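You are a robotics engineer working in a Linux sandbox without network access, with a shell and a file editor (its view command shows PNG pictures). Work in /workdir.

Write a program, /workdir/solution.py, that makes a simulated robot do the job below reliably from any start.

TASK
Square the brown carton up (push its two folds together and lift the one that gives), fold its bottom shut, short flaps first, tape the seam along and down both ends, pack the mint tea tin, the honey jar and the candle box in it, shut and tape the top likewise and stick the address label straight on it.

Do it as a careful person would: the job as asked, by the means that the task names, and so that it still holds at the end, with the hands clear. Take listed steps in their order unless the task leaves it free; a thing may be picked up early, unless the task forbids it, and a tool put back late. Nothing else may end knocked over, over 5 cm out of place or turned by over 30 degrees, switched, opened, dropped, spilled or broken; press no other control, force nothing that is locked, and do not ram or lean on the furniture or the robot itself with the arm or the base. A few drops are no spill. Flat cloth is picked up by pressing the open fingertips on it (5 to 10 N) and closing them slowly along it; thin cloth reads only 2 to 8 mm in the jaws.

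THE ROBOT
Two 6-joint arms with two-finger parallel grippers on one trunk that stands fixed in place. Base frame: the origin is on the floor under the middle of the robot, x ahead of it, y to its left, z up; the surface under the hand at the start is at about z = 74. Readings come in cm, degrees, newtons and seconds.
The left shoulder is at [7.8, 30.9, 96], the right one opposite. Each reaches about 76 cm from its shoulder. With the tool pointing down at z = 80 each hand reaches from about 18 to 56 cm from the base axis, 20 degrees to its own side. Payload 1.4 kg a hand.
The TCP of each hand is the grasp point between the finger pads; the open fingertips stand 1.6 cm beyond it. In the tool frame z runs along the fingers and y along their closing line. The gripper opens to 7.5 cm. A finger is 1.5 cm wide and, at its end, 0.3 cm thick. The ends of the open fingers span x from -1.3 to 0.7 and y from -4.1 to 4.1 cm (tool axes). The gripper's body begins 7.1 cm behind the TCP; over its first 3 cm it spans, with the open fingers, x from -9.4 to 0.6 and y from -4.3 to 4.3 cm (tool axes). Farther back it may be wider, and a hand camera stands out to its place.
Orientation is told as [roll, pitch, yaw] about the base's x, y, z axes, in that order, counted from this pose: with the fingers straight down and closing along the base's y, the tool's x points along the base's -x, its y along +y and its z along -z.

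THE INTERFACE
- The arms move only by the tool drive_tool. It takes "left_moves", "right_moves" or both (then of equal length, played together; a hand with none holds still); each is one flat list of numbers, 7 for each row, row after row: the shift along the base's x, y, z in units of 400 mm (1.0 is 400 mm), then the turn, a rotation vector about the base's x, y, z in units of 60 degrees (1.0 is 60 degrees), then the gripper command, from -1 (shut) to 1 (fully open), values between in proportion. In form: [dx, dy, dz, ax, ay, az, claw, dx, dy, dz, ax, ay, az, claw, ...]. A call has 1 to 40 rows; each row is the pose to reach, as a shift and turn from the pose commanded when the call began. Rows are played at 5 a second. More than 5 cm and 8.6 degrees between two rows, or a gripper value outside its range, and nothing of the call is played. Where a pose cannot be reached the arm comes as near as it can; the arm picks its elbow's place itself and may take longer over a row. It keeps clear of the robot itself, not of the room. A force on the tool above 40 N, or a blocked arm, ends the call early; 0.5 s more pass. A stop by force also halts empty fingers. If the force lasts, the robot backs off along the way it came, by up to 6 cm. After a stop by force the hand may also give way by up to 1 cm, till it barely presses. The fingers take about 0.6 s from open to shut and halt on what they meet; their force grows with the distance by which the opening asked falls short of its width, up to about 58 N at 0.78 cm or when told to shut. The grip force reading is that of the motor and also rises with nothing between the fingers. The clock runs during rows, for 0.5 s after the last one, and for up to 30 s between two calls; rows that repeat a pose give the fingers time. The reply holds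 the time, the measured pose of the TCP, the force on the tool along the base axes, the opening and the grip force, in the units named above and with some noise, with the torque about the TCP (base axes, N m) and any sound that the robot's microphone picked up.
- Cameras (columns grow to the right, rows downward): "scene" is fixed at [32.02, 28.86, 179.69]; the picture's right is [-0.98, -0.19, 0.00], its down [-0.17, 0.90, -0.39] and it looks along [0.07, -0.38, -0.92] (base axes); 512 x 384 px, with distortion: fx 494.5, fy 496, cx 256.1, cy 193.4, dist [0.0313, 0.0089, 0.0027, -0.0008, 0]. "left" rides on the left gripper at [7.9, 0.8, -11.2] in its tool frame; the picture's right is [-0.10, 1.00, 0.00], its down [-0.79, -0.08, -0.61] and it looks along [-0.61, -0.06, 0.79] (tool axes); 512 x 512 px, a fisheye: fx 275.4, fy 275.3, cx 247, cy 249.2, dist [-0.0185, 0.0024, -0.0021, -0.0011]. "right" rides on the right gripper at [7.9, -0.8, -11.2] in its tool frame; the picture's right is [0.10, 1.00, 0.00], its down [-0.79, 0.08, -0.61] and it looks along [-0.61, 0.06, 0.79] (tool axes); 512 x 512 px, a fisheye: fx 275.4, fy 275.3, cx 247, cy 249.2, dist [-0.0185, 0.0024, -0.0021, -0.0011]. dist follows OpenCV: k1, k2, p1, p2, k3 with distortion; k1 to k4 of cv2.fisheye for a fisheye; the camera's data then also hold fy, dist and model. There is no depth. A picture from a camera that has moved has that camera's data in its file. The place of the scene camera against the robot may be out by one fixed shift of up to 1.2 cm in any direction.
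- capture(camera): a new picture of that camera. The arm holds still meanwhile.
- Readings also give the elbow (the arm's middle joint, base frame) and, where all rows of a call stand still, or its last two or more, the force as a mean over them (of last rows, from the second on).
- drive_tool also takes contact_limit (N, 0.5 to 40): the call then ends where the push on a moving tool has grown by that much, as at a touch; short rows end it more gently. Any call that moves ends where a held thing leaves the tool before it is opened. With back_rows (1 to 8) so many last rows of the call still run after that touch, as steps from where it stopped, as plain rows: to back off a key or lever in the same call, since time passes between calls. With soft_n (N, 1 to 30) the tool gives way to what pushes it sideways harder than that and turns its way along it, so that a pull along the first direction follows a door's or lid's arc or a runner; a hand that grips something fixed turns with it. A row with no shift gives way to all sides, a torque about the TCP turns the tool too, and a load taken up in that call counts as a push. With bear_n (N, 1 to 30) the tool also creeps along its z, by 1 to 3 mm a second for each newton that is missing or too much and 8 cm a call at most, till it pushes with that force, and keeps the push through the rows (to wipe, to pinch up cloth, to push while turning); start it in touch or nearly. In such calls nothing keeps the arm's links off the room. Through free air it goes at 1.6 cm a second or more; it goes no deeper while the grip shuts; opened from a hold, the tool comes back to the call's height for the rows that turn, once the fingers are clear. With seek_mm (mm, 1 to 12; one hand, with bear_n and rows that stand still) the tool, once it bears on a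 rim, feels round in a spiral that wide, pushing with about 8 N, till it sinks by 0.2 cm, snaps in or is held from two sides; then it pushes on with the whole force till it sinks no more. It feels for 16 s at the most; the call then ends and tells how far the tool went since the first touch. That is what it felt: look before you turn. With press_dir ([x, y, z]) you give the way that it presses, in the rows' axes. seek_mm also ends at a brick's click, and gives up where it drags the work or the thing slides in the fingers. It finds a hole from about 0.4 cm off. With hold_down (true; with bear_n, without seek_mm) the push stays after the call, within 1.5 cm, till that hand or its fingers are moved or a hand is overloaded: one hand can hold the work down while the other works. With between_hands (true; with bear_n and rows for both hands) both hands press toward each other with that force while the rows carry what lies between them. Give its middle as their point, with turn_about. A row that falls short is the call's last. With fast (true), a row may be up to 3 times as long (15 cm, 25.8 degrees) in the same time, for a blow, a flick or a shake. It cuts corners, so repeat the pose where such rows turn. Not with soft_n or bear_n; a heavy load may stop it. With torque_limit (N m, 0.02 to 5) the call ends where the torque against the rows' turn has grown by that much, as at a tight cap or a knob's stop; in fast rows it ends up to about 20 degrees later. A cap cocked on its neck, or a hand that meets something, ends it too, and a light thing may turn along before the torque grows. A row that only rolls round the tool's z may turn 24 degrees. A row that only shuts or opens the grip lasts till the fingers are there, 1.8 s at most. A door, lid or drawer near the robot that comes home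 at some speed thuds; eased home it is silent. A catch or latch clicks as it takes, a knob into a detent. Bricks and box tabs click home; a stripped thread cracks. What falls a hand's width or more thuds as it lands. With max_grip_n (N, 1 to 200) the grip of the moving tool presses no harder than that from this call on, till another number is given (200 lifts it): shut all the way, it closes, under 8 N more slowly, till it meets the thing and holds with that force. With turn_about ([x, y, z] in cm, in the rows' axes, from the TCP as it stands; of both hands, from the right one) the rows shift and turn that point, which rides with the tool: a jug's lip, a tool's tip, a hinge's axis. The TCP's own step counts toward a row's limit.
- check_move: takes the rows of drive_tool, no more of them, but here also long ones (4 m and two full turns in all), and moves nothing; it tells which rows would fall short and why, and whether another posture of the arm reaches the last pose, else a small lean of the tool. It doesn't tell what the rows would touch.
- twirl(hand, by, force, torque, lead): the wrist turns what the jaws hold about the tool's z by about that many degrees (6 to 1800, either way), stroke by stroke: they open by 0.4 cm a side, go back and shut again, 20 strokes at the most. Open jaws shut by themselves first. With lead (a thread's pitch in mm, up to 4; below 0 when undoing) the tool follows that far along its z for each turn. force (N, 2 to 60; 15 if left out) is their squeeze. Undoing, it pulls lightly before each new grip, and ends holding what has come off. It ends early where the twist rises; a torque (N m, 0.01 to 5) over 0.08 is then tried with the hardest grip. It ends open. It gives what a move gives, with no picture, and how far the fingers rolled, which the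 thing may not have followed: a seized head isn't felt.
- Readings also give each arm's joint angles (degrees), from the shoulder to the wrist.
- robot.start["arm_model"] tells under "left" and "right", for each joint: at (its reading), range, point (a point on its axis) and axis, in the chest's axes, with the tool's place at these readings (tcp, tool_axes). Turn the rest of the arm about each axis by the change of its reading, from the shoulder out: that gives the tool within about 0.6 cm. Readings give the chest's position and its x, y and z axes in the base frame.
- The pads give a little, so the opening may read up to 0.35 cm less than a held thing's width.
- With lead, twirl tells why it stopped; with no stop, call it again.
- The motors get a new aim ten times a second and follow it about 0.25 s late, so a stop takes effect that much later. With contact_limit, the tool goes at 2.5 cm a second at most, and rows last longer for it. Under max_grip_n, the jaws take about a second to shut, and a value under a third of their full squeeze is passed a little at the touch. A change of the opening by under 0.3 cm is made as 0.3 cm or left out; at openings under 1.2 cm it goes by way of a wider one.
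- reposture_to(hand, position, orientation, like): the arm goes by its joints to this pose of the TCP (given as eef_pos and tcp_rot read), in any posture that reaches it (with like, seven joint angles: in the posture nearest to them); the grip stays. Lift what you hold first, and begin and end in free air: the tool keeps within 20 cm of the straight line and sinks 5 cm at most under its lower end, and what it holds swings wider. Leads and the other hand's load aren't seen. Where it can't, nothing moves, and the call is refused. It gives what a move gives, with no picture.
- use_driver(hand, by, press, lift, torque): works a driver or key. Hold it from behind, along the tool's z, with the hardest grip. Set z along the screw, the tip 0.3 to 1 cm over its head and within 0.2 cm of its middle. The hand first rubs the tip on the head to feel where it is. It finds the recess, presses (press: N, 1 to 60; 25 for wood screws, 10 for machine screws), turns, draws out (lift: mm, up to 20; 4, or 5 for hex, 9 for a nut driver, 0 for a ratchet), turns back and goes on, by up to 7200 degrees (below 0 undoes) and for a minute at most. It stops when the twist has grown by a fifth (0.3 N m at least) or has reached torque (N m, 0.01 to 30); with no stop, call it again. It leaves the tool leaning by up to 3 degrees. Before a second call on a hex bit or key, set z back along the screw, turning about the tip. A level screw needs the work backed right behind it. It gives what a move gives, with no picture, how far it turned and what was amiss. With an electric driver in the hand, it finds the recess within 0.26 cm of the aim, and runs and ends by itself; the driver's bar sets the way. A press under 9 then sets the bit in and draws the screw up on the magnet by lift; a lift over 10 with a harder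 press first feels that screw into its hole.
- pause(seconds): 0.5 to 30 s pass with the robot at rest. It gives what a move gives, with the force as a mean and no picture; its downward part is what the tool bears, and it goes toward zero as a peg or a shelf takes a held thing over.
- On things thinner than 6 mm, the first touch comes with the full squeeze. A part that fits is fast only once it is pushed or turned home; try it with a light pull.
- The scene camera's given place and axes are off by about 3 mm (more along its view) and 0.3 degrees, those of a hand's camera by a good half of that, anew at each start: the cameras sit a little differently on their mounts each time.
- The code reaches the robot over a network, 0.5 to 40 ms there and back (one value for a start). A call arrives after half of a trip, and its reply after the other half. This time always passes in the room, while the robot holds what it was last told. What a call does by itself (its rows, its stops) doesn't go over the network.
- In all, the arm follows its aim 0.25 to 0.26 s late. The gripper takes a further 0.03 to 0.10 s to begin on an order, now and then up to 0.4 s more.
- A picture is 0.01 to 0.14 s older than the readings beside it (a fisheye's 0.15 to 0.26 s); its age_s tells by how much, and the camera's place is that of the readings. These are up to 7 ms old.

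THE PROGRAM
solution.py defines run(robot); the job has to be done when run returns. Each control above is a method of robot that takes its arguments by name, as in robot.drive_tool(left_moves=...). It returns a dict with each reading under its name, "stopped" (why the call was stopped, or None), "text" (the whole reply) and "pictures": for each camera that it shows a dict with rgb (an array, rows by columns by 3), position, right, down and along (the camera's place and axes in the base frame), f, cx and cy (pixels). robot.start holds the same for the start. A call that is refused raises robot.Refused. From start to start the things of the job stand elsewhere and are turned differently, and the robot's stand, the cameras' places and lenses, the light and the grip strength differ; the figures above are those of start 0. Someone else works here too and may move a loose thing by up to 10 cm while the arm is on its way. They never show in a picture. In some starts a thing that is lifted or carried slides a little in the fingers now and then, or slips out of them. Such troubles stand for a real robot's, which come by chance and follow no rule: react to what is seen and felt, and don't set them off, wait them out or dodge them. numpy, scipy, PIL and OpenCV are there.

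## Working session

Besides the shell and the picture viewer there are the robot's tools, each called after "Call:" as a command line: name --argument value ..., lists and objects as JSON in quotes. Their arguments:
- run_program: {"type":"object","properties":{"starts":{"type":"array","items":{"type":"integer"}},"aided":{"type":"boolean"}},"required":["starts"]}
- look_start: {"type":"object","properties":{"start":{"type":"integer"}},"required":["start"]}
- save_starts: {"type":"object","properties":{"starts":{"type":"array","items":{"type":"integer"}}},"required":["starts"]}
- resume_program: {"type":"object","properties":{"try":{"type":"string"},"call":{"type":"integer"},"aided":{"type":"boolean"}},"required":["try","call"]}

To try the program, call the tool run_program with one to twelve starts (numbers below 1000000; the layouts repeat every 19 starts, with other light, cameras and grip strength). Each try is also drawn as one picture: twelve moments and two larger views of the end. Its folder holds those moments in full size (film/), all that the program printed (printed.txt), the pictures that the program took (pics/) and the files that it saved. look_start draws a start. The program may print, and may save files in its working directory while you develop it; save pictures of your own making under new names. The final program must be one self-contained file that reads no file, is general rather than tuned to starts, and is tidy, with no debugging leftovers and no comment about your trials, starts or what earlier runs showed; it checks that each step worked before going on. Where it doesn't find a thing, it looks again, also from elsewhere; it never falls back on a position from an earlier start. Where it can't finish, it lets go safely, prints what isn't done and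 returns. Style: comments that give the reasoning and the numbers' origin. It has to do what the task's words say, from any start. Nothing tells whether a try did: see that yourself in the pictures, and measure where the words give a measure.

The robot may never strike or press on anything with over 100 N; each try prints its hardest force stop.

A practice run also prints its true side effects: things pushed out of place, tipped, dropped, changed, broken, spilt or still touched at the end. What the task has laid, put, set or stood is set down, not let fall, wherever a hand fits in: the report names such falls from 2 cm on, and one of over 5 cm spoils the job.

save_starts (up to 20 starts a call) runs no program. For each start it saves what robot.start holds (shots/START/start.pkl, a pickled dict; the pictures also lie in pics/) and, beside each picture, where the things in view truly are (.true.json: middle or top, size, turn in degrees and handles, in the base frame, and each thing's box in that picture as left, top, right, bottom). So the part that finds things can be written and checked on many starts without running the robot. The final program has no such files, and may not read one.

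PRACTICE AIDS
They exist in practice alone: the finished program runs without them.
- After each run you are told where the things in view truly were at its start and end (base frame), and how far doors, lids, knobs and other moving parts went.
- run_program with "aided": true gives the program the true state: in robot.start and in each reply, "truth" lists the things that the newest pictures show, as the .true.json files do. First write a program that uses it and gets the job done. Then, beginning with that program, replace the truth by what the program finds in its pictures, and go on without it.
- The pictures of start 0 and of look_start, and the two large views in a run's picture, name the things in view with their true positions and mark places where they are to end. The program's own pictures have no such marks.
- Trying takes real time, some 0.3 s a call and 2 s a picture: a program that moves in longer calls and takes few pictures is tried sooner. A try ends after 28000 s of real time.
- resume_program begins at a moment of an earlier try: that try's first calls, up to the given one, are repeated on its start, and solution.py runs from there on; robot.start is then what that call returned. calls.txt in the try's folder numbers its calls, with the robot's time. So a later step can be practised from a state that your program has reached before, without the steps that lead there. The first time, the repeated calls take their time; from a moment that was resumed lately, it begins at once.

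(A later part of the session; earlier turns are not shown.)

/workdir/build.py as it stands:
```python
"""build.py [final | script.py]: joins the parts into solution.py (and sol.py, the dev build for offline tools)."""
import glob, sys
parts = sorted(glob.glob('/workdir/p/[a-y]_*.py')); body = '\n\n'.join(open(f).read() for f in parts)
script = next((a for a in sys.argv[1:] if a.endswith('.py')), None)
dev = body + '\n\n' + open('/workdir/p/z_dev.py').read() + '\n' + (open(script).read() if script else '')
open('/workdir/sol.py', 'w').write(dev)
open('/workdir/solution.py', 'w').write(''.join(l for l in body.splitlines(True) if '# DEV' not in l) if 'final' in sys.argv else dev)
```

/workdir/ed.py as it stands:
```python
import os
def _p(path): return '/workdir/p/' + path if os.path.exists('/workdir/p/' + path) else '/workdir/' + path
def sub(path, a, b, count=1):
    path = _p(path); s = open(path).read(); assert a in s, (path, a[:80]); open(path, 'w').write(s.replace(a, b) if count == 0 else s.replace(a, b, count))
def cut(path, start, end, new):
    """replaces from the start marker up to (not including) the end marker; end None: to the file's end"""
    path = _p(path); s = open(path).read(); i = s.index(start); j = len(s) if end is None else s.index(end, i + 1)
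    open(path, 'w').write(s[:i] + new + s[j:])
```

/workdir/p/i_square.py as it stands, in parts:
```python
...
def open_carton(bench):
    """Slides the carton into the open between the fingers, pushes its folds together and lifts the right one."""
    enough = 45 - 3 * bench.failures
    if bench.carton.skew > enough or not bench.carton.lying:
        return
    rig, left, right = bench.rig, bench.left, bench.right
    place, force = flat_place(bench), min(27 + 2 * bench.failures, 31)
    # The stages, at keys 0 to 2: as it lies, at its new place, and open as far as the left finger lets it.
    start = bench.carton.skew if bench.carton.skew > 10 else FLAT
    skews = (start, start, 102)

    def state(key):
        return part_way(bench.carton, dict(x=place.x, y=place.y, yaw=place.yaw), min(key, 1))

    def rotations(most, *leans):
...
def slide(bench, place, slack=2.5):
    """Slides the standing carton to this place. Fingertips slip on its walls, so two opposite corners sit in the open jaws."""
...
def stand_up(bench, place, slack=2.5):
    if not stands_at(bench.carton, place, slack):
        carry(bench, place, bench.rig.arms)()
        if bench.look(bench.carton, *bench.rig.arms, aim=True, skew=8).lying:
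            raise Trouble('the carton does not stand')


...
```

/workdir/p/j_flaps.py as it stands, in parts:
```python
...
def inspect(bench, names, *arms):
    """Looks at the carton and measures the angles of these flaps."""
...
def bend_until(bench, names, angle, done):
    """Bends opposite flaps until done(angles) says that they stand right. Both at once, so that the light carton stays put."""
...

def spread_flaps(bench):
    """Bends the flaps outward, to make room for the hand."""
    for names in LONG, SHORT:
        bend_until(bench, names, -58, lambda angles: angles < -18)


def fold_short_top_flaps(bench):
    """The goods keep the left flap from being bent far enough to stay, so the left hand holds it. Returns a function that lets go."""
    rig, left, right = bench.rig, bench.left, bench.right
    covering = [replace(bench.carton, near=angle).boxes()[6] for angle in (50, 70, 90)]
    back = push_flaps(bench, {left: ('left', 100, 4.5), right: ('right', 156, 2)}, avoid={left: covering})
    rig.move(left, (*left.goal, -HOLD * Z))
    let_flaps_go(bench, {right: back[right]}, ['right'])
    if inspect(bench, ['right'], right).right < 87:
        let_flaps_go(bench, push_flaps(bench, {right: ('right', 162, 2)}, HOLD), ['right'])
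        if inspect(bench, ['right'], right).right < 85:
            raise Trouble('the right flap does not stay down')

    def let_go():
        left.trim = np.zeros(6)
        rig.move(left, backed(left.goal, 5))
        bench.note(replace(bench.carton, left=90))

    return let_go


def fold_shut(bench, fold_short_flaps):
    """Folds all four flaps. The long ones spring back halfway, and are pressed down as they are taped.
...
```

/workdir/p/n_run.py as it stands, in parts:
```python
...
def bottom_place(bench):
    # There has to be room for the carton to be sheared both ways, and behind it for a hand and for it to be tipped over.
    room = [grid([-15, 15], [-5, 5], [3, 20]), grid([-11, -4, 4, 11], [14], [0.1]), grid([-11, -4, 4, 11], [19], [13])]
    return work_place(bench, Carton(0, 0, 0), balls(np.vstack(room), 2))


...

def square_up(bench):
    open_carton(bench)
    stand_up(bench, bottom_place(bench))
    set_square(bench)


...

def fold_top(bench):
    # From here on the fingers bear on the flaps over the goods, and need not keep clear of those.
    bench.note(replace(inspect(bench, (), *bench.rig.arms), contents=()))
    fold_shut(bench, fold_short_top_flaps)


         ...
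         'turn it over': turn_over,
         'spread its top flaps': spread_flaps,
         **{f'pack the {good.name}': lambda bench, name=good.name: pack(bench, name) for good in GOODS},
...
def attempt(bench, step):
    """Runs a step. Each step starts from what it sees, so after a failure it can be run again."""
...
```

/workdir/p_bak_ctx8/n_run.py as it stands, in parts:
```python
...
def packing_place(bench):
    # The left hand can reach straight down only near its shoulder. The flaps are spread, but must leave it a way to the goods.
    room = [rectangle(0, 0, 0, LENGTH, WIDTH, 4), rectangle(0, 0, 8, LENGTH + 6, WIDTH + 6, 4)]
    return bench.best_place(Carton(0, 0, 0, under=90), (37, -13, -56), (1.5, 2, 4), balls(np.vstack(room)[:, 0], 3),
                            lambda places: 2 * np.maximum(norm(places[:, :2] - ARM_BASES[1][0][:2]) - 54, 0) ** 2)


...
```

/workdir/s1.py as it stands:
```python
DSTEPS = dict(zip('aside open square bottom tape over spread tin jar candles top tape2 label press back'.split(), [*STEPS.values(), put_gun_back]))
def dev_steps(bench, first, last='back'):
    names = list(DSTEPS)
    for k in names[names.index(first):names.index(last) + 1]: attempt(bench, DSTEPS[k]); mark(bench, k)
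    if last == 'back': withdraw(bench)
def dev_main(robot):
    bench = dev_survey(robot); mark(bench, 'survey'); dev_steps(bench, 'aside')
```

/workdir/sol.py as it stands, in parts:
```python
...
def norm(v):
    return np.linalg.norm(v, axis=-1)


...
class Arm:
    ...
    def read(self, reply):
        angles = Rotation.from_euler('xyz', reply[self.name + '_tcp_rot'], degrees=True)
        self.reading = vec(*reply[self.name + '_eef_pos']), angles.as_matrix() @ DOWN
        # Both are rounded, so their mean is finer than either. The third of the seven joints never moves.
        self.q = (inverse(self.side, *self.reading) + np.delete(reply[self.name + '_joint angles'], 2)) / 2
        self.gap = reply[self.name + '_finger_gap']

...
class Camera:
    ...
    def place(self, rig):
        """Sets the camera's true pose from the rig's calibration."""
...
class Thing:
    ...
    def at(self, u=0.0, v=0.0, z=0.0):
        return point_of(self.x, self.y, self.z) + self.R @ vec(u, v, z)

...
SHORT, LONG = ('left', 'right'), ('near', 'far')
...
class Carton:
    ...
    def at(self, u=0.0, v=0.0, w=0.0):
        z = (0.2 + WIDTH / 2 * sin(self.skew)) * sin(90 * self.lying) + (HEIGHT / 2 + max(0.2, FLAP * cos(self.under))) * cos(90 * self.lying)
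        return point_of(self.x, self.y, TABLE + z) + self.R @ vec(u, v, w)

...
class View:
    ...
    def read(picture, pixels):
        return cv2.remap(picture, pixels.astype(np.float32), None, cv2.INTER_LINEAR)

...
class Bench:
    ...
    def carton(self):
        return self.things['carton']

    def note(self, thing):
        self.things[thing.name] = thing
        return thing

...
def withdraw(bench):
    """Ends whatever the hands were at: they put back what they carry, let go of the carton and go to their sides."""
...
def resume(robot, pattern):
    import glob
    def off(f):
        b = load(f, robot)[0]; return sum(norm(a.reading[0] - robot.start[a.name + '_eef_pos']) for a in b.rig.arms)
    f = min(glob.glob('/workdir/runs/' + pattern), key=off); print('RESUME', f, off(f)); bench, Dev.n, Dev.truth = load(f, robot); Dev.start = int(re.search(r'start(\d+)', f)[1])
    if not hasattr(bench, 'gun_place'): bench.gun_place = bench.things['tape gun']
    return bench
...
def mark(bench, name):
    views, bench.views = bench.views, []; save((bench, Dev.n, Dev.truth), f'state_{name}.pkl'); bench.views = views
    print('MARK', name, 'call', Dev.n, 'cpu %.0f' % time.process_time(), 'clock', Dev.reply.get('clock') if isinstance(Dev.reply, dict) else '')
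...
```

```bash
cd /workdir && cat p/k_tape.py p/h_gun.py
```

```text
# ---------------------------------------------------------------- taping

TOP, END, ROLLER_RADIUS = HEIGHT / 2 + BOARD, LENGTH / 2 + BOARD / 2, 1.2


@dataclass
class Face:
    """A face of the shut carton as the roller runs over it, in the carton's frame."""
    way: np.ndarray
    inward: np.ndarray
    height: float          # from the carton's middle
    edge: float            # where it ends, along the way
    leans: tuple           # places along the way, and the gun's lean there: 90 is upright, 0 with the handle level to the left

    def spot(self, along, off=0.0):
        """The roller's middle and the gun's lean."""
        return self.way * along - self.inward * (self.height + ROLLER_RADIUS + off), np.interp(along, *self.leans)


# The roll touches a face once the handle trails by 41 degrees; the wrist does not have the range for much less than that.
RIGHT_END = Face(Z, -X, END, TOP, ((0.5, 5), (124, 118)))
SEAM = Face(-X, -Z, TOP, END, ((-11, -7, -2, 4, 9.5), (118, 100, 95, 70, 38)))
LEFT_END = Face(-Z, X, END, math.inf, ((0,), (36,)))
HANDOVER, TAPE_END, CUT_LEAN = -2, 1.5, 55
READY, SIGHTING = (vec(15.5, 0, 10.5), 102), (vec(15.5, 0, 7.5), 110)
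FIRST_HALF = [RIGHT_END.spot(-2.8, 2.6), RIGHT_END.spot(TOP), SEAM.spot(HANDOVER + 1)]
SECOND_HALF = [SEAM.spot(HANDOVER), SEAM.spot(4), SEAM.spot(END), LEFT_END.spot(-TOP, 1), LEFT_END.spot(TAPE_END), (LEFT_END.spot(TAPE_END, 1)[0], CUT_LEAN)]
WAY_BACK = [(vec(-16, 0, 10), 60), (vec(-4, 0, 10.5), 76), (vec(9, 0, 10), 95)]


def gun_pose(carton, point, lean):
    R, (g, G) = carton.R @ ry(lean) @ rx(90), WORK_GRIPS[carton.under]
    return carton.at(*point) + R @ (g - ROLLER), R @ G


def work_place(bench, carton, room):
    """A place where the carton can be folded and taped: the stroke takes nearly all the range of the right wrist."""
    arm, space = bench.right, Space(BODY + boxes_of(bench.others('carton', GUN.name)))
    held, arm.held = arm.held, in_hand(GUN_BALLS, *WORK_GRIPS[carton.under])
    wish, give = (38, -21, -56), (1.5, 3, 3)

    def awkward(places):
        cartons = replace(carton, x=places[:, 0], y=places[:, 1], yaw=places[:, 2])
        # The left arm holds the carton from the far side, and must not have to reach across the right hand's way.
        beyond = dot(ARM_BASES[1][0] - cartons.at(), cartons.R[..., 1])
        total = norm((places - wish) / give) ** 2 + np.maximum(1 - beyond, 0) ** 2 / 2
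        # The start of the stroke is farthest out, and has to be in reach even if the carton comes to stand a little askew.
        total += strain(arm.solve(*gun_pose(replace(cartons, yaw=cartons.yaw + 2.5), *FIRST_HALF[0]))[1])
        for spot in [READY, *FIRST_HALF[:2], *SECOND_HALF[2:]]:
            total = posture_cost(arm, *gun_pose(cartons, *spot), HANDLE_WIDTH, space, total, room=2.5, keep=150)
        return total - norm((places - wish) / give) ** 2

    place = bench.best_place(carton, wish, give, np.vstack([balls(rectangle(0, 0, 0, LENGTH, WIDTH, 4)[:, 0], 3), room]), awkward)
    arm.held = held
    return place


class Stroke:
    """The tape gun on its way over the carton.

    At the roller the arm yields a centimetre to each newton, and the tape drags with 2 to 6 N. So the gun goes in short
    steps, each of which makes up for the lag and the drift of the last, and it feels where the edges are.
    """

    def __init__(self, bench):
        self.rig, self.arm, self.carton = bench.rig, bench.right, bench.carton
        self.face, self.lean, self.aside, self.drag = RIGHT_END, READY[1], 0.0, 1.2
        self.veer = 0.0      # how far the roller is to be beside the seam at the left end
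        self.bench = bench  # DEV

    @property
    def roller(self):
        (p, R), (_, g, G) = self.arm.pose, self.arm.cargo
        return (p + R @ ((ROLLER - g) @ G) - self.carton.at()) @ self.carton.R

    def go(self, point, lean, press=0.0, pull=0.0, **options):
        track = self.veer * np.clip(-point[0] / END, 0, 1)
        p, R = gun_pose(self.carton, point + (track + self.aside) * Y, lean)
        force = self.carton.R @ (self.face.inward * press + self.face.way * pull)
        self.rig.move(self.arm, (p, R, np.r_[force, np.cross(self.carton.at(*point) - p, force)]), **options)
        self.lean, self.aside = lean, np.clip(self.aside + 0.6 * (track - self.roller[1]), -2.5, 2.5)
        show_roller(self, point, press, pull)  # DEV

    def land(self):
        """Drawn backward, the gun cuts the tape, so it has to be moving up when it first touches."""
        self.go(*RIGHT_END.spot(-2.8, 2.6), hold=2)
        self.go(*RIGHT_END.spot(-2, 0.5))
        self.go(*RIGHT_END.spot(-1), 3)

    def roll(self, until):
        """Rolls to this place on the face, or till the roller sinks over its edge. Returns how deep the face was felt to lie."""
        face = self.face
        aim, level = self.roller @ face.way, self.roller @ face.inward
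        while self.roller @ face.way < until - 0.7:
            ending = self.roller @ face.way > face.edge - 2.8
            aim += 0.7 if ending else 1.5
            self.go(*face.spot(aim), 4 if ending else 5.5, self.drag)
            lag, depth = aim - self.roller @ face.way, self.roller @ face.inward
            if ending and depth > level + 0.9:
                break
            if lag > 4 or depth > 2 - face.height:
                raise Trouble('the tape gun does not roll along the carton')
            self.drag, level = np.clip(self.drag + 0.7 * lag, -2, 8), level if ending else depth
        return level + ROLLER_RADIUS

    def roll_onto(self, face):
        """Rolls over the edge onto the next face. The roller leaps off there, and is brought back so that no part stays bare."""
        along = self.roll(self.face.edge + 4) + 1.7
        self.face, self.drag = face, max(self.drag, 1)
        pull = self.drag if self.roller @ face.way < along else 0
        for _ in range(4):
            self.go(*face.spot(along, 0.3), 0, pull)
            lag = along - self.roller @ face.way
            if abs(lag) < 0.6:
                break
            pull = np.clip(pull + 0.9 * lag, -2, 8)
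        for press in (3, 5.5):
            self.go(*face.spot(along), press, max(pull, 0))

    def cut(self):
        """Leant far back over the tape, the gun cuts it about 2 cm behind the roller."""
        for lean in (44, CUT_LEAN):
            self.go(self.face.spot(self.roller @ self.face.way)[0], lean, 4)

    def leave(self):
        u, _, w = self.face.spot(self.roller @ self.face.way, 3)[0]
        self.go(vec(u, 0, w + 1), self.lean)
        self.go(vec(u, 0, 10), np.clip(self.lean, 60, 115))
        self.go(*WAY_BACK[-1], step=2)


def steadying_pose(bench, spots, gap, above, low, high, wish):
    """A pose in which the left hand can press on the shut carton while the gun passes these spots.

    low, high and wish: its u and v, the way that it leans, how far, and its turn about the fingers.
    """
    left, right, carton = bench.left, bench.right, replace(bench.carton, near=90, far=90)
    space = bench.space('carton').plus([PLATFORM_BERTH], carton.boxes())
    for spot in spots:
        space = space.beside(right, right.solve(*gun_pose(carton, *spot))[0], HANDLE_WIDTH)

    def pose(x):
        return tip_at(carton.at(0, 0, TOP) + x[..., :2] @ carton.R.T[:2], carton.R @ rz(x[..., 2]) @ ry(-x[..., 3]) @ rz(x[..., 4]) @ DOWN)

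    def cost(arm, x):
        total = 4 * norm((x - wish) / np.subtract(high, low)) ** 2 + strain(arm.solve(*raised(pose(x), above))[1])
        return posture_cost(arm, *pose(x), gap, space, total + digging(pose(x)[1]), keep=700)

    return pose(best_hand([left], cost, low, high, 'hold the carton for the tape gun')[1])


def sight_gun(view, carton, felt):
    """The carton where the right arm has to take it to be, so that the roller runs on the seam.

    The view looks along the seam at the roller. felt: the roller's place by the arm's readings, which may be 2 cm out.
    """
    def tints(u, v, w):
        return view.read(view.tint, view.camera.project(carton.at() + point_of(u, v, w) @ carton.R.T))

    def tape(tints_beside):
        """How much deeper in colour than both its sides a band of the tape's width, 4.8 cm, is."""
        return np.min([(tints_beside(2 * side) - tints_beside(2.8 * side)) @ (0, 1, 1) for side in (-1, 1)], 0)

    lines, u = grid(np.arange(-2, 2, 0.05), np.arange(-0.14, 0.14, 0.005)), np.arange(-10, 4, 0.5)
    v = lines[:, :1] + lines[:, 1:] * (u + 6)
    crack = (np.minimum(tints(u, v - 0.3, TOP), tints(u, v + 0.3, TOP)) - tints(u, v, TOP))[..., 0]
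    offset, slope = peak(lines, np.clip(np.maximum(crack, tape(lambda off: tints(u, v + off, TOP))), 0, 0.4).mean(1))
    spots = grid(np.arange(-4.5, 4.5, 0.1), np.arange(4, 9, 0.25))
    found = tape(lambda off: tints(felt[0], spots[:, :1] + off, spots[:, 1:] + np.linspace(-1, 1, 7))).mean(1)
    print('  SIGHT seam %.1f %.1f roller' % (offset, np.degrees(slope)), peak(spots, found), '%.2f' % found.max())  # DEV
    if found.max() < 0.25:
        raise Trouble("the tape gun's roller is not to be seen")
    beside = peak(spots, found)[0] - offset - slope * (felt[0] + 6)
    x, y, _ = carton.at(0, felt[1] - beside - slope * felt[0])
    return replace(carton, x=x, y=y, yaw=carton.yaw + math.degrees(slope))


def tape_seam(bench, place):
    """Tapes up the right end, along the seam and down the left end, while the left hand holds flaps and carton."""
    rig, left, right = bench.rig, bench.left, bench.right

    def press(pose, gap, above):
        travel(rig, left, raised(pose, above), bench.space(), gap)
        rig.settle(left)
        # The fingers touch before they press, or the soft wrist would swing them aside.
        rig.move(left, *[(*pose, -force * Z) for force in range(0, 17, 2)], step=0.7, hold=2)
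        if left.lag[2] > 1.5:
            raise Trouble('the long flaps do not go down')

    def lift():
        left.trim = np.zeros(6)
        rig.shift(left, 3 * Z)

    if bench.failures:
        with suppress(Trouble):
            return check_tape(bench)
    slide(bench, place, 1.4 - bench.failures / 8)
    park(rig, left, bench.space())
    move_gun(bench, bench.gun_place)
    take_gun(bench, lambda _: WORK_GRIPS[bench.carton.under])
    travel(rig, right, gun_pose(bench.carton, *READY), bench.space())
    bench.view(left, bench.carton.at(4, 0, 6), bench.space(), Z - 1.3 * bench.carton.R[:, 0], 34)
    bench.look(bench.carton, left)
    # First the open hand presses on both long flaps, leant so that its camera looks along the seam between the fingers.
    on_flaps = steadying_pose(bench, FIRST_HALF[1:], 7, 6.5, (-7, -0.1, -10, 32, -1), (-5, 0.1, 10, 46, 1), (-6, 0, 0, 36, 0))
    beside_seam = steadying_pose(bench, SECOND_HALF + WAY_BACK[:2], 0, 4, (-8, 5.2, -120, 10, -180), (4, 6, 30, 75, 180), (-5, 5.5, -45, 30, 0))
    press(on_flaps, 7, 6.5)
    travel(rig, right, gun_pose(bench.note(replace(bench.carton, near=90, far=90)), *SIGHTING), bench.space(), hold=3)
    stroke = Stroke(bench)
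    stroke.carton = sight_gun(View(rig.capture('left'), rig), bench.carton, stroke.roller)
    Dev.pics[-1].sight = bench.carton, Stroke(bench).roller, true_roller(bench), right.pose; show_roller(stroke, SIGHTING[0], 0, 0)  # DEV
    try:
        stroke.land()
        stroke.roll_onto(SEAM)
        stroke.roll(HANDOVER)
        # The tape now holds the flaps. It would drag the carton along while the left hand makes way, so the gun stops pulling.
        stroke.go(*SEAM.spot(stroke.roller @ SEAM.way), 5.5)
        lift()
        press(beside_seam, 0, 4)
        # Tape only sticks within 1.4 cm of the seam, and this far from the sighting the arm may be out to either side.
        stroke.veer = (0, 0.8, -0.6, 1.4, 0.4)[bench.failures]
        stroke.roll_onto(LEFT_END)
        stroke.roll(TAPE_END)
        stroke.cut()
    finally:
        # The carton is held until the gun is far off, so that tape that has not been cut tears instead of lifting it.
        stroke.leave()
        set_down(bench, right, bench.gun_place)
        lift()
    park(rig, left, bench.space())
    check_tape(bench)


def check_tape(bench):
    """Looks at the carton from above and from both ends. The tape is deeper in colour than the card beside it, or glares."""
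    carton, space = replace(bench.carton, near=90, far=90), bench.space()
    park(bench.rig, bench.right, space)
    # The right camera cannot get round to face its end, and looks from the near side.
    looks = (bench.left, 3, (0, 0, 1), 30), (bench.left, -8, (-1.2, 0, 1), 30), (bench.right, 9, (1.3, -0.8, 0.8), 26)
    views = [View(bench.view(arm, carton.at(u, 0, 3), space, carton.R @ way, far), bench.rig) for arm, u, way, far in looks]
    carton = locate(views, carton, 6, 20, bench.others('carton'))[0]
    parts = {'right end': grid([END], [3.5, 3, 2.5, 2]), 'seam': grid(np.arange(-10, 11), [TOP]), 'left end': grid([-END], [3.5, 3, 2.5, 2])}
    parts.update({'R': grid([END], np.arange(4, -4, -0.5)), 'L': grid([-END], np.arange(4, -4, -0.5))}); parts = dict(sorted(parts.items()))  # DEV
    for name, spots in parts.items():
        points = np.array([[carton.at(u, v, w) for v in (-4.5, -0.8, 0.8, 4.5)] for u, w in spots])
        seen = np.array([view.sees(points.reshape(-1, 3), carton.boxes()).reshape(-1, 4).min(1) for view in views])
        tints = np.array([view.read(view.tint, view.camera.project(points)) for view in views])
        shows = (((tints[:, :, [1, 2]] - tints[:, :, [0, 3]]) @ [(0, 0.7), (1, 0), (1, 0)]).min(2).max(2) * seen).max(0)
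        print('  TAPE', name, ' '.join('%d' % v for v in 100 * shows), seen.mean(1))  # DEV
        if len(name) == 1: continue  # DEV
        if (shows < 0.1).sum() > 1:
            raise Trouble(f"the carton's {name} is not taped")
    bench.note(replace(carton, taped=True))
# ---------------------------------------------------------------- carrying things

def in_hand(filling, g, G):
    """A thing's balls in the frame of a tool that has this pose in the thing's."""
    return np.c_[(filling[:, :3] - g) @ G, filling[:, 3]]


def pick_up(bench, arm, name, grip, gaps, squeeze, filling, load):
    """Lifts a thing. grip(thing): the tool's pose in its frame. gaps: of the open jaws and with the thing between them.

    filling: balls that fill it. load: its weight and its centre of mass. Both are in its frame.
    """
    rig, plan = bench.rig, []

    def hover(thing):
        plan[:] = g, G = grip(thing)
        return {arm: (thing.at(*g) + 7.5 * Z, thing.R @ G)}

    thing = bench.approach(name, hover, gap=gaps[0])
    g, G = plan
    rig.move(arm, (thing.at(*g) + 3 * Z, thing.R @ G), step=1.5)
    rig.settle(arm)
    rig.shift(arm, -3 * Z, step=0.8, hold=1)
    rig.jaws(arm, 0, max_grip_n=squeeze)
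    if abs(arm.gap - gaps[1]) > 0.4:
        raise Trouble(f'the fingers missed the {name}')
    arm.cargo = bench.things.pop(name), g, G
    arm.held, arm.load = in_hand(filling, g, G), (load[0], (load[1] - g) @ G)
    rig.shift(arm, 6 * Z, step=1.5)


def set_down(bench, arm, place=None):
    """Sets what the hand carries on the table: at this place, or where it came from."""
    rig, (thing, g, G) = bench.rig, arm.cargo
    place = place or thing
    travel(rig, arm, (place.at(*g) + 4 * Z, place.R @ G), bench.space())
    rig.settle(arm)
    rig.shift(arm, -4 * Z, step=0.8, hold=1)
    arm.let_go()
    bench.note(place)
    rig.jaws(arm, max(6, arm.gap + 1.5))
    rig.shift(arm, 8 * Z, step=2, hold=2)
    return bench.look(place, arm)


def withdraw(bench):
    """Ends whatever the hands were at: they put back what they carry, let go of the carton and go to their sides."""
    rig = bench.rig
    for arm in rig.arms:
        arm.trim = np.zeros(6)
        if arm.cargo:
            rig.jaws(arm, 0)
        if arm.cargo and arm.gap < 1:
            # It has slipped out, and will be looked for under the hand.
            (thing, g, G), (p, R) = arm.cargo, arm.pose
            x, y, _ = p - R @ G.T @ g
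            bench.note(replace(thing, x=x, y=y, yaw=thing.yaw + rotvec(R @ G.T @ thing.R.T)[2]))
            arm.let_go()
        elif not arm.cargo and arm.grip == 0 and arm.gap > 0.15:
            rig.jaws(arm, max(3.5, arm.gap + 1.5))
    for arm in rig.arms * 2:
        with suppress(Stopped):       # if one arm is in the other's way, that one gets free at its second turn
            back_off(rig, arm, bench.space(), 4)
    for arm in sorted(rig.arms, key=lambda arm: bool(arm.cargo)):
        if arm.cargo:
            set_down(bench, arm)
        park(rig, arm, bench.space().plus(boxes_of(bench.doubts)))


# ---------------------------------------------------------------- the tape gun

# In the gun's frame: where its handle is gripped, its roller, and its centre of mass (from the torque that it causes).
HANDLE, ROLLER, GUN_MASS, GUN_WEIGHT = vec(-5.5, -1.7, 2.5), vec(14, -4.9, 2.9), vec(3, 0.3, 2.6), 4.2
HANDLE_WIDTH = 2.17
GUN_BALLS = np.vstack([balls(ring(3.65, 1.05, 2.9, 2.8, 8)[:, 0], 2.7), balls(grid([-14, -11, -8], [-1.65], [2.9]), 1.6),
                       balls(grid([10], [-2], [1.6, 4.2]), 1.5), balls(grid([14], [-4.9], [1.4, 4.4]), 1.2)])
# Only with the hand's camera toward the roller does the wrist have the range for a whole seam. As the gun lies at first,
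# the wrist cannot turn that far, so it is first laid aside at another angle with the plain grip.
# The work grips go by the angle of the flaps underneath: once they are shut, the carton is lower and the hand has to lean more.
# It then grips nearer to the handle's end, which its body would meet.
PLAIN_GRIP = HANDLE, ry(-18) @ DOWN
WORK_GRIPS = {0: (HANDLE, ry(-20) @ rz(180) @ DOWN), 90: (HANDLE + (-2, 0, 0.6), ry(-32) @ rz(180) @ DOWN)}


def take_gun(bench, grip):
    pick_up(bench, bench.right, GUN.name, grip, (6, HANDLE_WIDTH), 200, GUN_BALLS, (GUN_WEIGHT, GUN_MASS))


def move_gun(bench, place):
    """Lays the gun at this place, with a grip as near to the plain one as the arm can take both here and there."""
    arm = bench.right

    def there(gun, slack):
        return max(norm(gun.at() - place.at()), abs(wrap(gun.yaw - place.yaw)) / 3) < slack

    def grip(gun):
        aside, lean, flip = np.vstack([grid(range(-40, 41, 5), (-18, -30, -42), [0]), grid(range(-40, 41, 5), (-18, -4, 10), [180])]).T
        g, G = HANDLE + 0.03 * abs(aside)[:, None] * Z, rx(aside) @ ry(lean) @ rz(flip) @ DOWN
        margins = [arm.solve(now.placed(g) + up * Z, now.R @ G)[1] for now in (gun, place) for up in (0, 8)]
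        best = np.argmin(strain(np.min(margins, 0)) + abs(aside) + abs(lean + 18) / 6 + flip / 90)
        return g[best], G[best]

    if not there(bench.things[GUN.name], 2):
        take_gun(bench, grip)
        if not there(set_down(bench, arm, place), 3.5):
            raise Trouble('the tape gun has not come to its place')


def lay_gun_aside(bench, flat):
    """Lays the gun out of the way of the flat carton's next place, and so that it can be taken up for work."""
    arm, gun = bench.right, bench.homes[GUN.name]
    room = np.vstack([GUN_BALLS + (0, 0, 0, 2), GUN_BALLS * (1, 1, 0, 0)])

    def awkward(places):
        guns = replace(gun, x=places[:, 0], y=places[:, 1], yaw=places[:, 2])
        margins = [arm.solve(guns.at(*g) + up * Z, guns.R @ G)[1] for g, G in (PLAIN_GRIP, *WORK_GRIPS.values()) for up in (0, 8)]
        near = box_distance(guns.placed(GUN_BALLS[:, :3]), flat.boxes()[:4]) - GUN_BALLS[:, 3]
        return 3 * strain(np.min(margins, 0)) + 2 * np.maximum(8 - near.min(1), 0) ** 2

    bench.gun_place = bench.best_place(gun, (gun.x, min(gun.y, -58), gun.yaw + 15), (5, 5, 20), room, awkward)
    move_gun(bench, bench.gun_place)
```

```bash
cd /workdir && cat p/m_label.py t2.py sm.sh; ls runs | tail -30
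```

```text
# ---------------------------------------------------------------- the label

LABEL_LENGTH, LABEL_HEIGHT = 11.4, 7.5


def label_pose(point, yaw, pitch, x):
    """The fingertips at this point, one above and one under a label that runs along yaw. x: turn in its plane, and a half turn."""
    return tip_at(point, rz(yaw) @ ry(pitch) @ rz(x[..., 0]) @ rx(180 * (x[..., 1] > 0)) @ frame(X, Y))


def lay_label(bench):
    """Peels the label off by its free end, and rolls it onto the top from the far end on."""
    rig, carton, plan, reach = bench.rig, bench.look(bench.carton, *bench.rig.arms, aim=True), [], LABEL_LENGTH - 1.4

    def laying(yaw, angle, x):
        """The label hangs about 12 degrees below the fingers' line. It lies on the near flap, as the leaflet shows it."""
        end = carton.at(0, -2.8, TOP) + rz(yaw) @ X * LABEL_LENGTH / 2
        return label_pose(end + rz(yaw) @ ry(angle) @ X * -reach, yaw, 36, x)

    def taking(label, x, back=0, up=0):
        return label_pose(label.at(1.2 - LABEL_LENGTH / 2 - back, 0, LABEL_HEIGHT + up), label.yaw, x[..., 2], x)

    def hover(label):
        options = []
        for arm, yaw in ((bench.left, carton.yaw), (bench.right, carton.yaw + 180)):
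            space = bench.space(LABEL.name, 'carton').plus(work=label.boxes() + carton.boxes()).beside(rig.other(arm))

            def cost(x):
                total = (x[:, 0] / 25) ** 2 + ((x[:, 2] - 12) / 8) ** 2 + 3 * (arm is bench.right)
                for pose in (taking(label, x), taking(label, x, 4), taking(label, x, 10, 6), laying(yaw, 48, x), laying(yaw, 9, x)):
                    total = posture_cost(arm, *pose, 1.5, space, total, room=1, keep=100)
                return total

            x, least = search(cost, (-45, -1, 8), (45, 1, 32), 400, 2)
            cost(x[None]); print('  label', arm.name, x, '%.0f' % least)  # DEV
            options.append((least, arm, yaw, x))
        plan[:] = least, arm, yaw, x = min(options, key=lambda option: option[0])
        if least > 100:
            raise Trouble('no hand can bring the label to the carton')
        return {arm: taking(label, x, 4)}

    for arm in rig.arms:
        park(rig, arm, bench.space())
    label = bench.approach(LABEL.name, hover, gap=2.2)
    _, arm, yaw, x = plan
    rig.move(arm, taking(label, x, 3.5))
    rig.settle(arm)
    rig.move(arm, taking(label, x), step=0.6, steer=[arm])
    rig.jaws(arm, 0, max_grip_n=15)
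    rig.move(arm, taking(label, x, 3, 1.5), taking(label, x, 10, 6))
    # The label's far end, hanging down.
    p, R = laying(yaw, 48, x)
    arm.held = balls((carton.at(0, -2.8, TOP) + grid([LABEL_LENGTH / 2], [-3, 3], [0]) @ rz(-yaw) - p) @ R, 1)
    travel(rig, arm, raised((p, R), 4), bench.space())
    rig.settle(arm)
    rig.move(arm, *[laying(yaw, angle, x) for angle in np.linspace(48, 4.5, 12)], step=0.7)
    arm.let_go()
    rig.jaws(arm, 1.2)
    for back, up in ((1.5, 0.3), (2.5, 0.5), (3, 4)):
        rig.shift(arm, rz(yaw) @ vec(-back, 0, up))
    x, y, z = carton.at(0, -2.8, TOP)
    bench.note(replace(STUCK_LABEL, x=x, y=y, z=z, yaw=yaw))


def press_label(bench):
    """Presses the label down from the end that was laid first; the open fingers bear on both its halves at once."""
    rig, carton, label, spots = bench.rig, bench.carton, bench.things[STUCK_LABEL.name], np.linspace(4.4, -4.4, 5)

    def pose(x, u):
        """x: the hand's lean along the label, and a half turn about the fingers."""
        return tip_at(label.at(u), carton.R @ ry(x[..., 0]) @ rz(180 * (x[..., 1] > 0)) @ DOWN)

    def cost(arm, x):
        space, total = bench.space('carton').plus(work=carton.boxes()), (x[:, 0] / 25) ** 2
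        for u, up in grid(spots[::4], (0, 4)):
            total = posture_cost(arm, *raised(pose(x, u), up), 3.5, space, total, keep=60)
        return total

    arm, x = best_hand(rig.arms, cost, (-50, -1), (50, 1), 'press the label down')
    park(rig, rig.other(arm), bench.space())
    label = bench.look(label, arm, aim=True)
    travel(rig, arm, raised(pose(x, spots[0]), 3), bench.space(), gap=3.5)
    for touch in (pose(x, u) for u in spots):
        rig.move(arm, raised(touch, 1.5), *[(*touch, -Z * push) for push in (0, 5, 10, 10, 10, 10, 3)], raised(touch, 1.5))
    rig.shift(arm, 4 * Z)
    label = bench.look(label, arm, aim=True)
    u, v, _ = (label.at() - carton.at()) @ carton.R
    if abs(wrap(label.yaw - carton.yaw, 180)) > 8 or abs(u) > 5 or abs(v) > 4.2:
        raise Trouble('the label does not lie straight on the top')
from dry import *
import copy, re, traceback
sol.check_tape = lambda b: b.note(replace(b.carton, taped=True)); sol.View = lambda *a: None; sol.sight_gun = lambda v, c, f: c; Dev.pics.append(Dev); sol.flaps_text = lambda: ''; sol.flap_angle = lambda v, c, n, a, b: (getattr(c, n), 1); Obey.pause = lambda s, **k: None
ims = []; V = '-v' in sys.argv; last = next((a for a in sys.argv[1:] if a in DSTEPS), 'back')
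for n in [int(a) for a in sys.argv[1:] if a.isdigit()]:
    b = bench_of(n); t0 = time.process_time(); b0 = copy.copy(b); b0.things = dict(b.things); shown = []; out = io.StringIO()
    def mk(b, k):
        print('MARK', k, '%.0f' % (time.process_time() - t0))
        if k in ('open', 'square', 'spread'): shown.append(([b.things['tape gun'], b.carton], {'open': (255, 0, 0), 'square': (0, 0, 255), 'spread': (0, 140, 0)}[k]))
    sol.mark = mk
    with contextlib.redirect_stdout(out):
        try: dev_steps(b, 'aside', last)
        except Trouble as e: print('!!', e, [f.name for f in traceback.extract_tb(e.__traceback__)][2:])
    L = out.getvalue().splitlines()
    if V: print('\n'.join(l for l in L if 'FLAPS' not in l and 'roller' not in l))
    else:
        s = ''; cur = {}
        for l in L:
            if l.startswith('  tips'): w = l.split(); cur[w[1]] = w[3]
            elif l.startswith('  place'): s += ' @' + ','.join(x.split('.')[0] for x in l.split()[-5:-2]) + '(%.0f)' % float(l.split()[-1])
            elif re.search(r' (hand|pack|label) .*\] ', l): s += ' ' + l.split()[-1]
            elif l.startswith('MARK'): s += (' ' + '/'.join(cur.values()) if cur else '') + ' ' + l.split()[1][:4] + '|'; cur = {}
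            elif l.strip().startswith('!!'): s += ' ' + l
        print(n, '%.0fs' % (time.process_time() - t0), s, flush=True)
    ims.append(plan_view(b0, shown, 2))
show(ims, 4)
#!/bin/bash
# sm.sh RUN [STARTS]: marks and retries
r=$(printf %03d $1); shift
for d in $(ls -d runs/${r}_start* | sort -V); do s=${d##*start}; if [ $# -gt 0 ] && [[ ! " $* " =~ " $s " ]]; then continue; fi
echo "== $s: $(grep -a "^MARK" $d/out.txt | awk '{printf "%s:%s ", $2, $4}')"
awk '/^\[[0-9]+\]/{n=$1} /^MARK/{m=$2} /RETRY|Error|^NOT DONE/{print "   ", m, n, substr($0, 1, 250)}' $d/out.txt | sed 's/  !! RETRY//; s/hand out of reach, approached as far as the arm can//' | head -${H:-8}
done
109_start7
109_start9
110_start6
111_start24
111_start27
111_start29
111_start30
111_start31
111_start37
112_start37
113_start38
113_start39
113_start45
113_start47
114_start45
115_start45
116_start39
117_start40
117_start41
117_start42
117_start44
117_start51
117_start52
117_start58
117_start64
118_start41
119_start41
120_start40
121_start40
122_start40
```

```bash
cd /workdir && cat > /tmp/e.py <<'EOF'
from ed import *
sub('i_square.py', """    enough = 45 - 3 * bench.failures
    if bench.carton.skew > enough or not bench.carton.lying:
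        return
""", """    enough = 45 - 3 * bench.failures
    # An open carton that has been dropped nearer to the robot leaves no room for a hand at its flap, and is slid out again.
    if not bench.carton.lying or bench.carton.skew > enough and bench.carton.x > 32.5:
        return
""")
sub('i_square.py', "min(27 + 2 * bench.failures, 31)", "min(29 + bench.failures, 31)")
sub('n_run.py', """        square_up(bench)
    fold_shut(bench, fold_short_bottom_flaps)""", """        square_up(bench)
    slide(bench, bottom_place(bench), 6)
    fold_shut(bench, fold_short_bottom_flaps)""")
sub('n_run.py', """    # From here on the fingers bear on the flaps over the goods, and need not keep clear of those.
    bench.note(replace(inspect(bench, (), *bench.rig.arms), contents=()))
""", """    carton = inspect(bench, (), *bench.rig.arms)
    slide(bench, min((packing_place(bench, arm) for arm in bench.rig.arms), key=lambda place: norm(place.at() - carton.at())), 6)
    # From here on the fingers bear on the flaps over the goods, and need not keep clear of those.
    bench.note(replace(bench.carton, contents=()))
""")
sub('n_run.py', "'spread its top flaps': spread_flaps,", "'spread its top flaps': spread_flaps,")
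cut('j_flaps.py', 'def spread_flaps', 'def fold_short_top_flaps', '')
sub('n_run.py', "def fold_top(bench):", '''def spread_flaps(bench):
    """Bends the flaps outward, to make room for the hand."""
    stand_up(bench, packing_place(bench, bench.left), 6)
    for names in LONG, SHORT:
        bend_until(bench, names, -58, lambda angles: angles < -18)


def fold_top(bench):''')
EOF
PYTHONPATH=. python3 /tmp/e.py && ./sm.sh 117 52 41 && cat > x1.py <<'EOF'
exec(open('/workdir/s1.py').read())
def dev_main(robot):
    global flat_place
    bench = resume(robot, '117_start*/state_[ob]*.pkl')
    if bench.carton.lying:
        keep = flat_place
        x0 = bench.carton.x
        flat_place = lambda b: replace(b.carton, x=29, y=b.carton.y - 1, yaw=b.carton.yaw + 6)
        bench.failures = -10
        try: open_carton(bench)
        except Trouble as e: print('!! first', e)
        flat_place = keep; bench.failures = 0
        mark(bench, 'near'); withdraw(bench)
        dev_steps(bench, 'open', 'square')
    else:
        home = bench.carton
        for d in ((3, 2, 6), (-5, -5, -10), (0, 0, 0)):
            attempt(bench, lambda b: slide(b, replace(home, x=home.x + d[0], y=home.y + d[1], yaw=home.yaw + d[2]), 1.4)); mark(bench, 'slid')
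        dev_steps(bench, 'tape', 'tape')
EOF
python3 build.py x1.py
```

```text
== 41: survey:121 aside:155 open:202 square:284 bottom:500 tape:663 over:731 spread:834 tin:878 jar:918 candles:960 top:1245 tape2:1484 label:1527 press:1551 back:1583 
    over [763]  the left hand is held up ['spread_flaps', 'bend_until', 'push_flaps', 'follow']
    candles [1063]  right hand would fall short: row 16, 17, 18, 19, 20, 21, 22, 23, 24, 25 (row 16: the arm would meet the robot's body; short by 0.2 cm and 4.0 degrees; another posture of the arm reaches the last pose) ['fold_top', 'fold_shut', 'push_flaps'
    top [1461]  the carton's left end is not taped ['<lambda>', 'tape_seam', 'check_tape']
== 52: survey:121 aside:155 open:202 square:475 bottom:691 tape:868 over:938 spread:1033 tin:1116 jar:1152 candles:1194 top:1400 tape2:1605 label:1654 press:1680 back:1714 
    open [246]  the fingers missed the carton's flap ['square_up', 'set_square', 'shear', '__init__', 'take_flaps']
    open [313]  the fingers missed the carton's flap ['square_up', 'set_square', 'shear', '__init__', 'take_flaps']
    open [376]  the fingers missed the carton's flap ['square_up', 'set_square', 'shear', '__init__', 'take_flaps']
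    over [972]  the right hand is held up ['spread_flaps', 'bend_until', 'push_flaps', 'follow']
```

Call:
resume_program --try "117_start52" --call 202 --aided true

```text
start 52: the program ran to its end; ended at 370 s after 110 calls; force stops 0; side effects: none; picture: runs/123_start52/film.png
truly, at the start (base frame, cm): brown carton middle [27.3, -21.2, 74.2], turned -84.0 degrees; mint tea tin middle [27.8, 3.5, 78.0], turned 82.0 degrees; brown carton inside top [23.1, -21.7, 81.8], turned -84.0 degrees; honey jar middle [28.8, 10.8, 77.8], turned 82.0 degrees; candle box middle [29.9, 18.2, 77.1], turned 172.0 degrees; address label middle [44.9, 10.5, 81.5], turned -87.0 degrees; brown carton back top flap middle [37.4, -35.2, 75.1], turned to 0.0 degrees (shut 90.0, open 0.0); brown carton back wall middle [28.9, -36.1, 75.1], turned to 178.0 degrees (shut 90.0, open 0.0); brown carton front top flap middle [35.9, -20.3, 74.2], turned to 0.0 degrees (shut 90.0, open 0.0); brown carton left top flap middle [35.1, -16.9, 74.8], turned to 0.0 degrees (shut 90.0, open 0.0); brown carton left wall middle [26.9, -17.7, 74.8], turned to 2.0 degrees (shut 90.0, open 0.0); brown carton back bottom flap middle [20.3, -37.1, 75.1], turned to 0.0 degrees (shut 90.0, open 0.0); brown carton front bottom flap middle [18.7, -22.2, 74.2], turned to 0.0 degrees (shut 90.0, open 0.0); brown carton left bottom flap middle [18.7, -18.6, 74.8], turned to 0.0 degrees (shut 90.0, open 0.0); leaflet middle [63.8, -30.1, 87.3], turned -86.0 degrees; gift tray middle [28.8, 10.8, 74.7], turned 82.0 degrees
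truly, at the end (base frame, cm): brown carton middle [33.2, -24.3, 86.4], turned -55.0 degrees; mint tea tin middle [27.8, 3.5, 78.0], turned 82.0 degrees; brown carton inside top [39.4, -19.8, 90.6], turned -55.0 degrees; honey jar middle [28.8, 10.8, 77.8], turned 82.0 degrees; candle box middle [29.9, 18.2, 77.1], turned 172.0 degrees; address label middle [44.9, 10.5, 81.5], turned -87.0 degrees; brown carton front bottom flap middle [32.1, -25.0, 94.8], turned to -20.1 degrees (shut 90.0, open 0.0); brown carton left bottom flap middle [33.0, -10.8, 94.6], turned to -0.0 degrees (shut 90.0, open 0.0); brown carton back bottom flap middle [46.9, -14.8, 94.8], turned to -19.4 degrees (shut 90.0, open 0.0); brown carton right bottom flap middle [46.0, -29.1, 94.6], turned to -1.2 degrees (shut 90.0, open 0.0); brown carton left wall middle [33.0, -10.8, 86.4], turned to 89.1 degrees (shut 90.0, open 0.0); brown carton back wall middle [45.8, -15.5, 86.4], turned to 90.9 degrees (shut 90.0, open 0.0); brown carton right wall middle [46.0, -29.0, 86.4], turned to 89.1 degrees (shut 90.0, open 0.0); brown carton front top flap middle [33.1, -24.3, 77.8], turned to -0.2 degrees (shut 90.0, open 0.0); brown carton left top flap middle [33.0, -10.7, 78.2], turned to -1.3 degrees (shut 90.0, open 0.0); brown carton right top flap middle [45.9, -29.0, 78.2], turned to 0.9 degrees (shut 90.0, open 0.0)
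truly, parts that move: brown carton back top flap turns from 90 (shut) to 0 (open) degrees: 0 at the start, -0.6 to 0 on the way, -0.3 at the end; brown carton back wall turns from 90 (shut) to 0 (open) degrees: 178 at the start, 45 to 178 on the way, 90.9 at the end; brown carton front top flap turns from 90 (shut) to 0 (open) degrees: 0 at the start, -0.3 to 3.8 on the way, -0.2 at the end; brown carton left top flap turns from 90 (shut) to 0 (open) degrees: 0 at the start, -1.4 to 5.5 on the way, -1.3 at the end; brown carton left wall turns from 90 (shut) to 0 (open) degrees: 2 at the start, 2 to 135 on the way, 89.1 at the end; brown carton back bottom flap turns from 90 (shut) to 0 (open) degrees: 0 at the start, -52.7 to 6.7 on the way, -19.4 at the end; brown carton front bottom flap turns from 90 (shut) to 0 (open) degrees: 0 at the start, -52.6 to 0.2 on the way, -20.1 at the end; brown carton left bottom flap turns from 90 (shut) to 0 (open) degrees: 0 at the start, 0 to 0 on the way, -0 at the end
wall 153 cpu 13
```

Call:
resume_program --try "117_start41" --call 500 --aided true

```text
start 41: the program ran to its end; ended at 813 s after 307 calls; force stops 0; side effects: none; picture: runs/124_start41/film.png
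truly, at the start (base frame, cm): brown carton middle [37.5, -16.0, 74.2], turned -90.0 degrees; mint tea tin middle [31.1, 2.7, 78.0], turned 95.0 degrees; brown carton inside top [33.3, -16.0, 81.8], turned -90.0 degrees; honey jar middle [30.4, 10.1, 77.8], turned 95.0 degrees; candle box middle [29.7, 17.5, 77.1], turned -175.0 degrees; address label middle [49.4, 12.0, 81.5], turned -90.0 degrees; gift tray middle [30.4, 10.1, 74.7], turned 95.0 degrees; brown carton left wall middle [37.5, -12.5, 74.8], turned to 2.0 degrees (shut 90.0, open 0.0); brown carton front bottom flap middle [28.9, -16.0, 74.2], turned to 0.0 degrees (shut 90.0, open 0.0); brown carton left bottom flap middle [29.3, -12.5, 74.8], turned to 0.0 degrees (shut 90.0, open 0.0); brown carton back wall middle [37.5, -31.0, 75.1], turned to 178.0 degrees (shut 90.0, open 0.0); brown carton back bottom flap middle [28.9, -31.0, 75.1], turned to 0.0 degrees (shut 90.0, open 0.0); brown carton left top flap middle [45.8, -12.5, 74.8], turned to 0.0 degrees (shut 90.0, open 0.0); brown carton front top flap middle [46.2, -16.0, 74.2], turned to 0.0 degrees (shut 90.0, open 0.0); brown carton back top flap middle [46.2, -31.0, 75.1], turned to 0.0 degrees (shut 90.0, open 0.0); label feeder middle [52.0, 12.0, 77.7], turned -90.0 degrees
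truly, at the end (base frame, cm): brown carton middle [32.5, -24.5, 86.4], turned -56.0 degrees; mint tea tin middle [31.1, 2.7, 78.0], turned 95.0 degrees; brown carton inside top [38.8, -20.2, 90.6], turned -56.0 degrees; honey jar middle [30.4, 10.1, 77.8], turned 95.0 degrees; candle box middle [29.7, 17.5, 77.1], turned -175.0 degrees; address label middle [49.4, 12.0, 81.5], turned -90.0 degrees; brown carton right wall middle [45.3, -29.7, 86.4], turned to 87.5 degrees (shut 90.0, open 0.0); brown carton right bottom flap middle [43.3, -26.5, 90.4], turned to 96.2 degrees (shut 90.0, open 0.0); brown carton front bottom flap middle [35.6, -22.3, 91.2], turned to 90.4 degrees (shut 90.0, open 0.0); brown carton left bottom flap middle [34.7, -14.4, 90.5], turned to 95.2 degrees (shut 90.0, open 0.0); brown carton left wall middle [32.7, -11.2, 86.4], turned to 87.5 degrees (shut 90.0, open 0.0); brown carton right top flap middle [45.2, -29.7, 78.2], turned to 0.6 degrees (shut 90.0, open 0.0); brown carton back bottom flap middle [42.4, -18.5, 91.2], turned to 90.5 degrees (shut 90.0, open 0.0); brown carton front top flap middle [32.5, -24.4, 77.8], turned to 0.7 degrees (shut 90.0, open 0.0); brown carton back wall middle [45.5, -16.4, 86.4], turned to 92.5 degrees (shut 90.0, open 0.0); red tape gun middle [40.2, -59.4, 76.9], turned 16.0 degrees
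truly, parts that move: brown carton left wall turns from 90 (shut) to 0 (open) degrees: 2 at the start, 2 to 135 on the way, 87.5 at the end; brown carton front bottom flap turns from 90 (shut) to 0 (open) degrees: 0 at the start, -54.7 to 90.5 on the way, 90.4 at the end; brown carton left bottom flap turns from 90 (shut) to 0 (open) degrees: 0 at the start, 0 to 157.3 on the way, 95.2 at the end; brown carton back wall turns from 90 (shut) to 0 (open) degrees: 178 at the start, 45 to 178 on the way, 92.5 at the end; brown carton back bottom flap turns from 90 (shut) to 0 (open) degrees: 0 at the start, -51.4 to 90.5 on the way, 90.5 at the end; brown carton left top flap turns from 90 (shut) to 0 (open) degrees: 0 at the start, -1.8 to 2.1 on the way, -1.2 at the end; brown carton front top flap turns from 90 (shut) to 0 (open) degrees: 0 at the start, -1.3 to 2.8 on the way, 0.7 at the end; brown carton back top flap turns from 90 (shut) to 0 (open) degrees: 0 at the start, -1.3 to 3.8 on the way, 0.6 at the end
wall 319 cpu 14
```

```bash
cd /workdir && ./sm.sh 123; grep -a "LOOK\|slack\|!! first\|MARK\|place" runs/123_start52/out.txt | cut -c1-160; ./sm.sh 124; grep -a "SLIDE\|MARK\|LOOK carton" runs/124_start41/out.txt | cut -c1-200
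```

```text
== 52: near:216 open:230 square:312 
  LOOK carton 36.9 -22.0 -80.7 skew 56 moved -0.2 -0.0 -0.1 score 0.48 err -0.0 0.1 0.1 0.3
  slack 0.1
!! first left hand would fall short: row 16, 17 (row 16: the arm would meet the robot's body; short by 0.7 cm and 2.0 degrees; no clear posture reaches the last
MARK near call 216 cpu 1 clock 249.6
MARK open call 230 cpu 2 clock 266.4
  place carton 37.0 -22.1 -54.9 cost 10.8
  LOOK carton 36.8 -21.3 -81.3 skew 56 moved -0.1 0.7 -0.6 score 0.45 err -0.0 0.1 0.1 -0.3
  LOOK carton 39.4 -20.4 -54.1 skew 45 moved 2.4 1.8 0.8 score 0.44 (0.12) err 0.2 -0.1 0.0 -0.1
  LOOK carton 39.4 -20.3 -54.7 skew 44 moved -0.0 0.1 -0.6 score 0.48 err 0.2 0.0 0.0 -0.7
  LOOK carton 39.3 -20.2 -54.4 skew 90 moved -0.1 0.1 0.3 score 0.49 (0.41) (0.23) (0.50) err 0.2 0.0 0.0 0.6
MARK square call 312 cpu 13 clock None
== 41: slid:544 slid:592 slid:636 tape:807 
  LOOK carton 38.5 -20.4 -54.9 skew 88 moved -0.2 0.1 0.8 score 0.52 err -0.1 0.1 0.0 0.1
  LOOK carton 41.6 -18.3 -49.3 skew 88 moved -0.1 0.2 0.5 score 0.55 err -0.1 0.1 0.0 -0.3
  SLIDE err -0.1 0.2 0.5 [-0.  0. 62. -0.] [-0. -0. 41.  1.] fb=53 lb=95 Bb=53 rb=96 th=87 36.0 -23.3 86.4 y-49 t90
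MARK slid call 544 cpu 4 clock None
  LOOK carton 41.4 -18.1 -48.4 skew 88 moved -0.1 0.2 0.9 score 0.50 err -0.3 0.3 0.0 0.6
  LOOK carton 34.0 -25.0 -64.6 skew 88 moved 0.3 0.5 1.1 score 0.47 err -0.0 0.1 0.0 1.4
  SLIDE err 0.3 0.5 1.1 [ 0. -0. 66. -1.] [-0.  0. 23.  1.] fb=53 rb=96 lb=95 Bb=53 th=87 27.2 -28.1 86.4 y-66 t90
MARK slid call 592 cpu 6 clock None
  LOOK carton 34.0 -25.1 -65.0 skew 88 moved -0.0 -0.1 -0.5 score 0.47 err -0.0 0.0 0.0 1.0
  LOOK carton 38.8 -20.5 -56.1 skew 88 moved 0.1 0.0 -0.4 score 0.52 err 0.2 -0.2 0.0 -0.1
  SLIDE err 0.1 0.0 -0.4 [-0.  0. 68. -0.] [-0. -0. 24.  0.] fb=53 lb=95 rb=96 Bb=53 th=87 32.5 -24.5 86.4 y-56 t90
MARK slid call 636 cpu 9 clock None
  LOOK carton 38.9 -20.2 -56.2 skew 88 moved 0.1 0.3 -0.1 score 0.53 err 0.2 0.1 0.0 -0.2
MARK tape call 807 cpu 14 clock None
```

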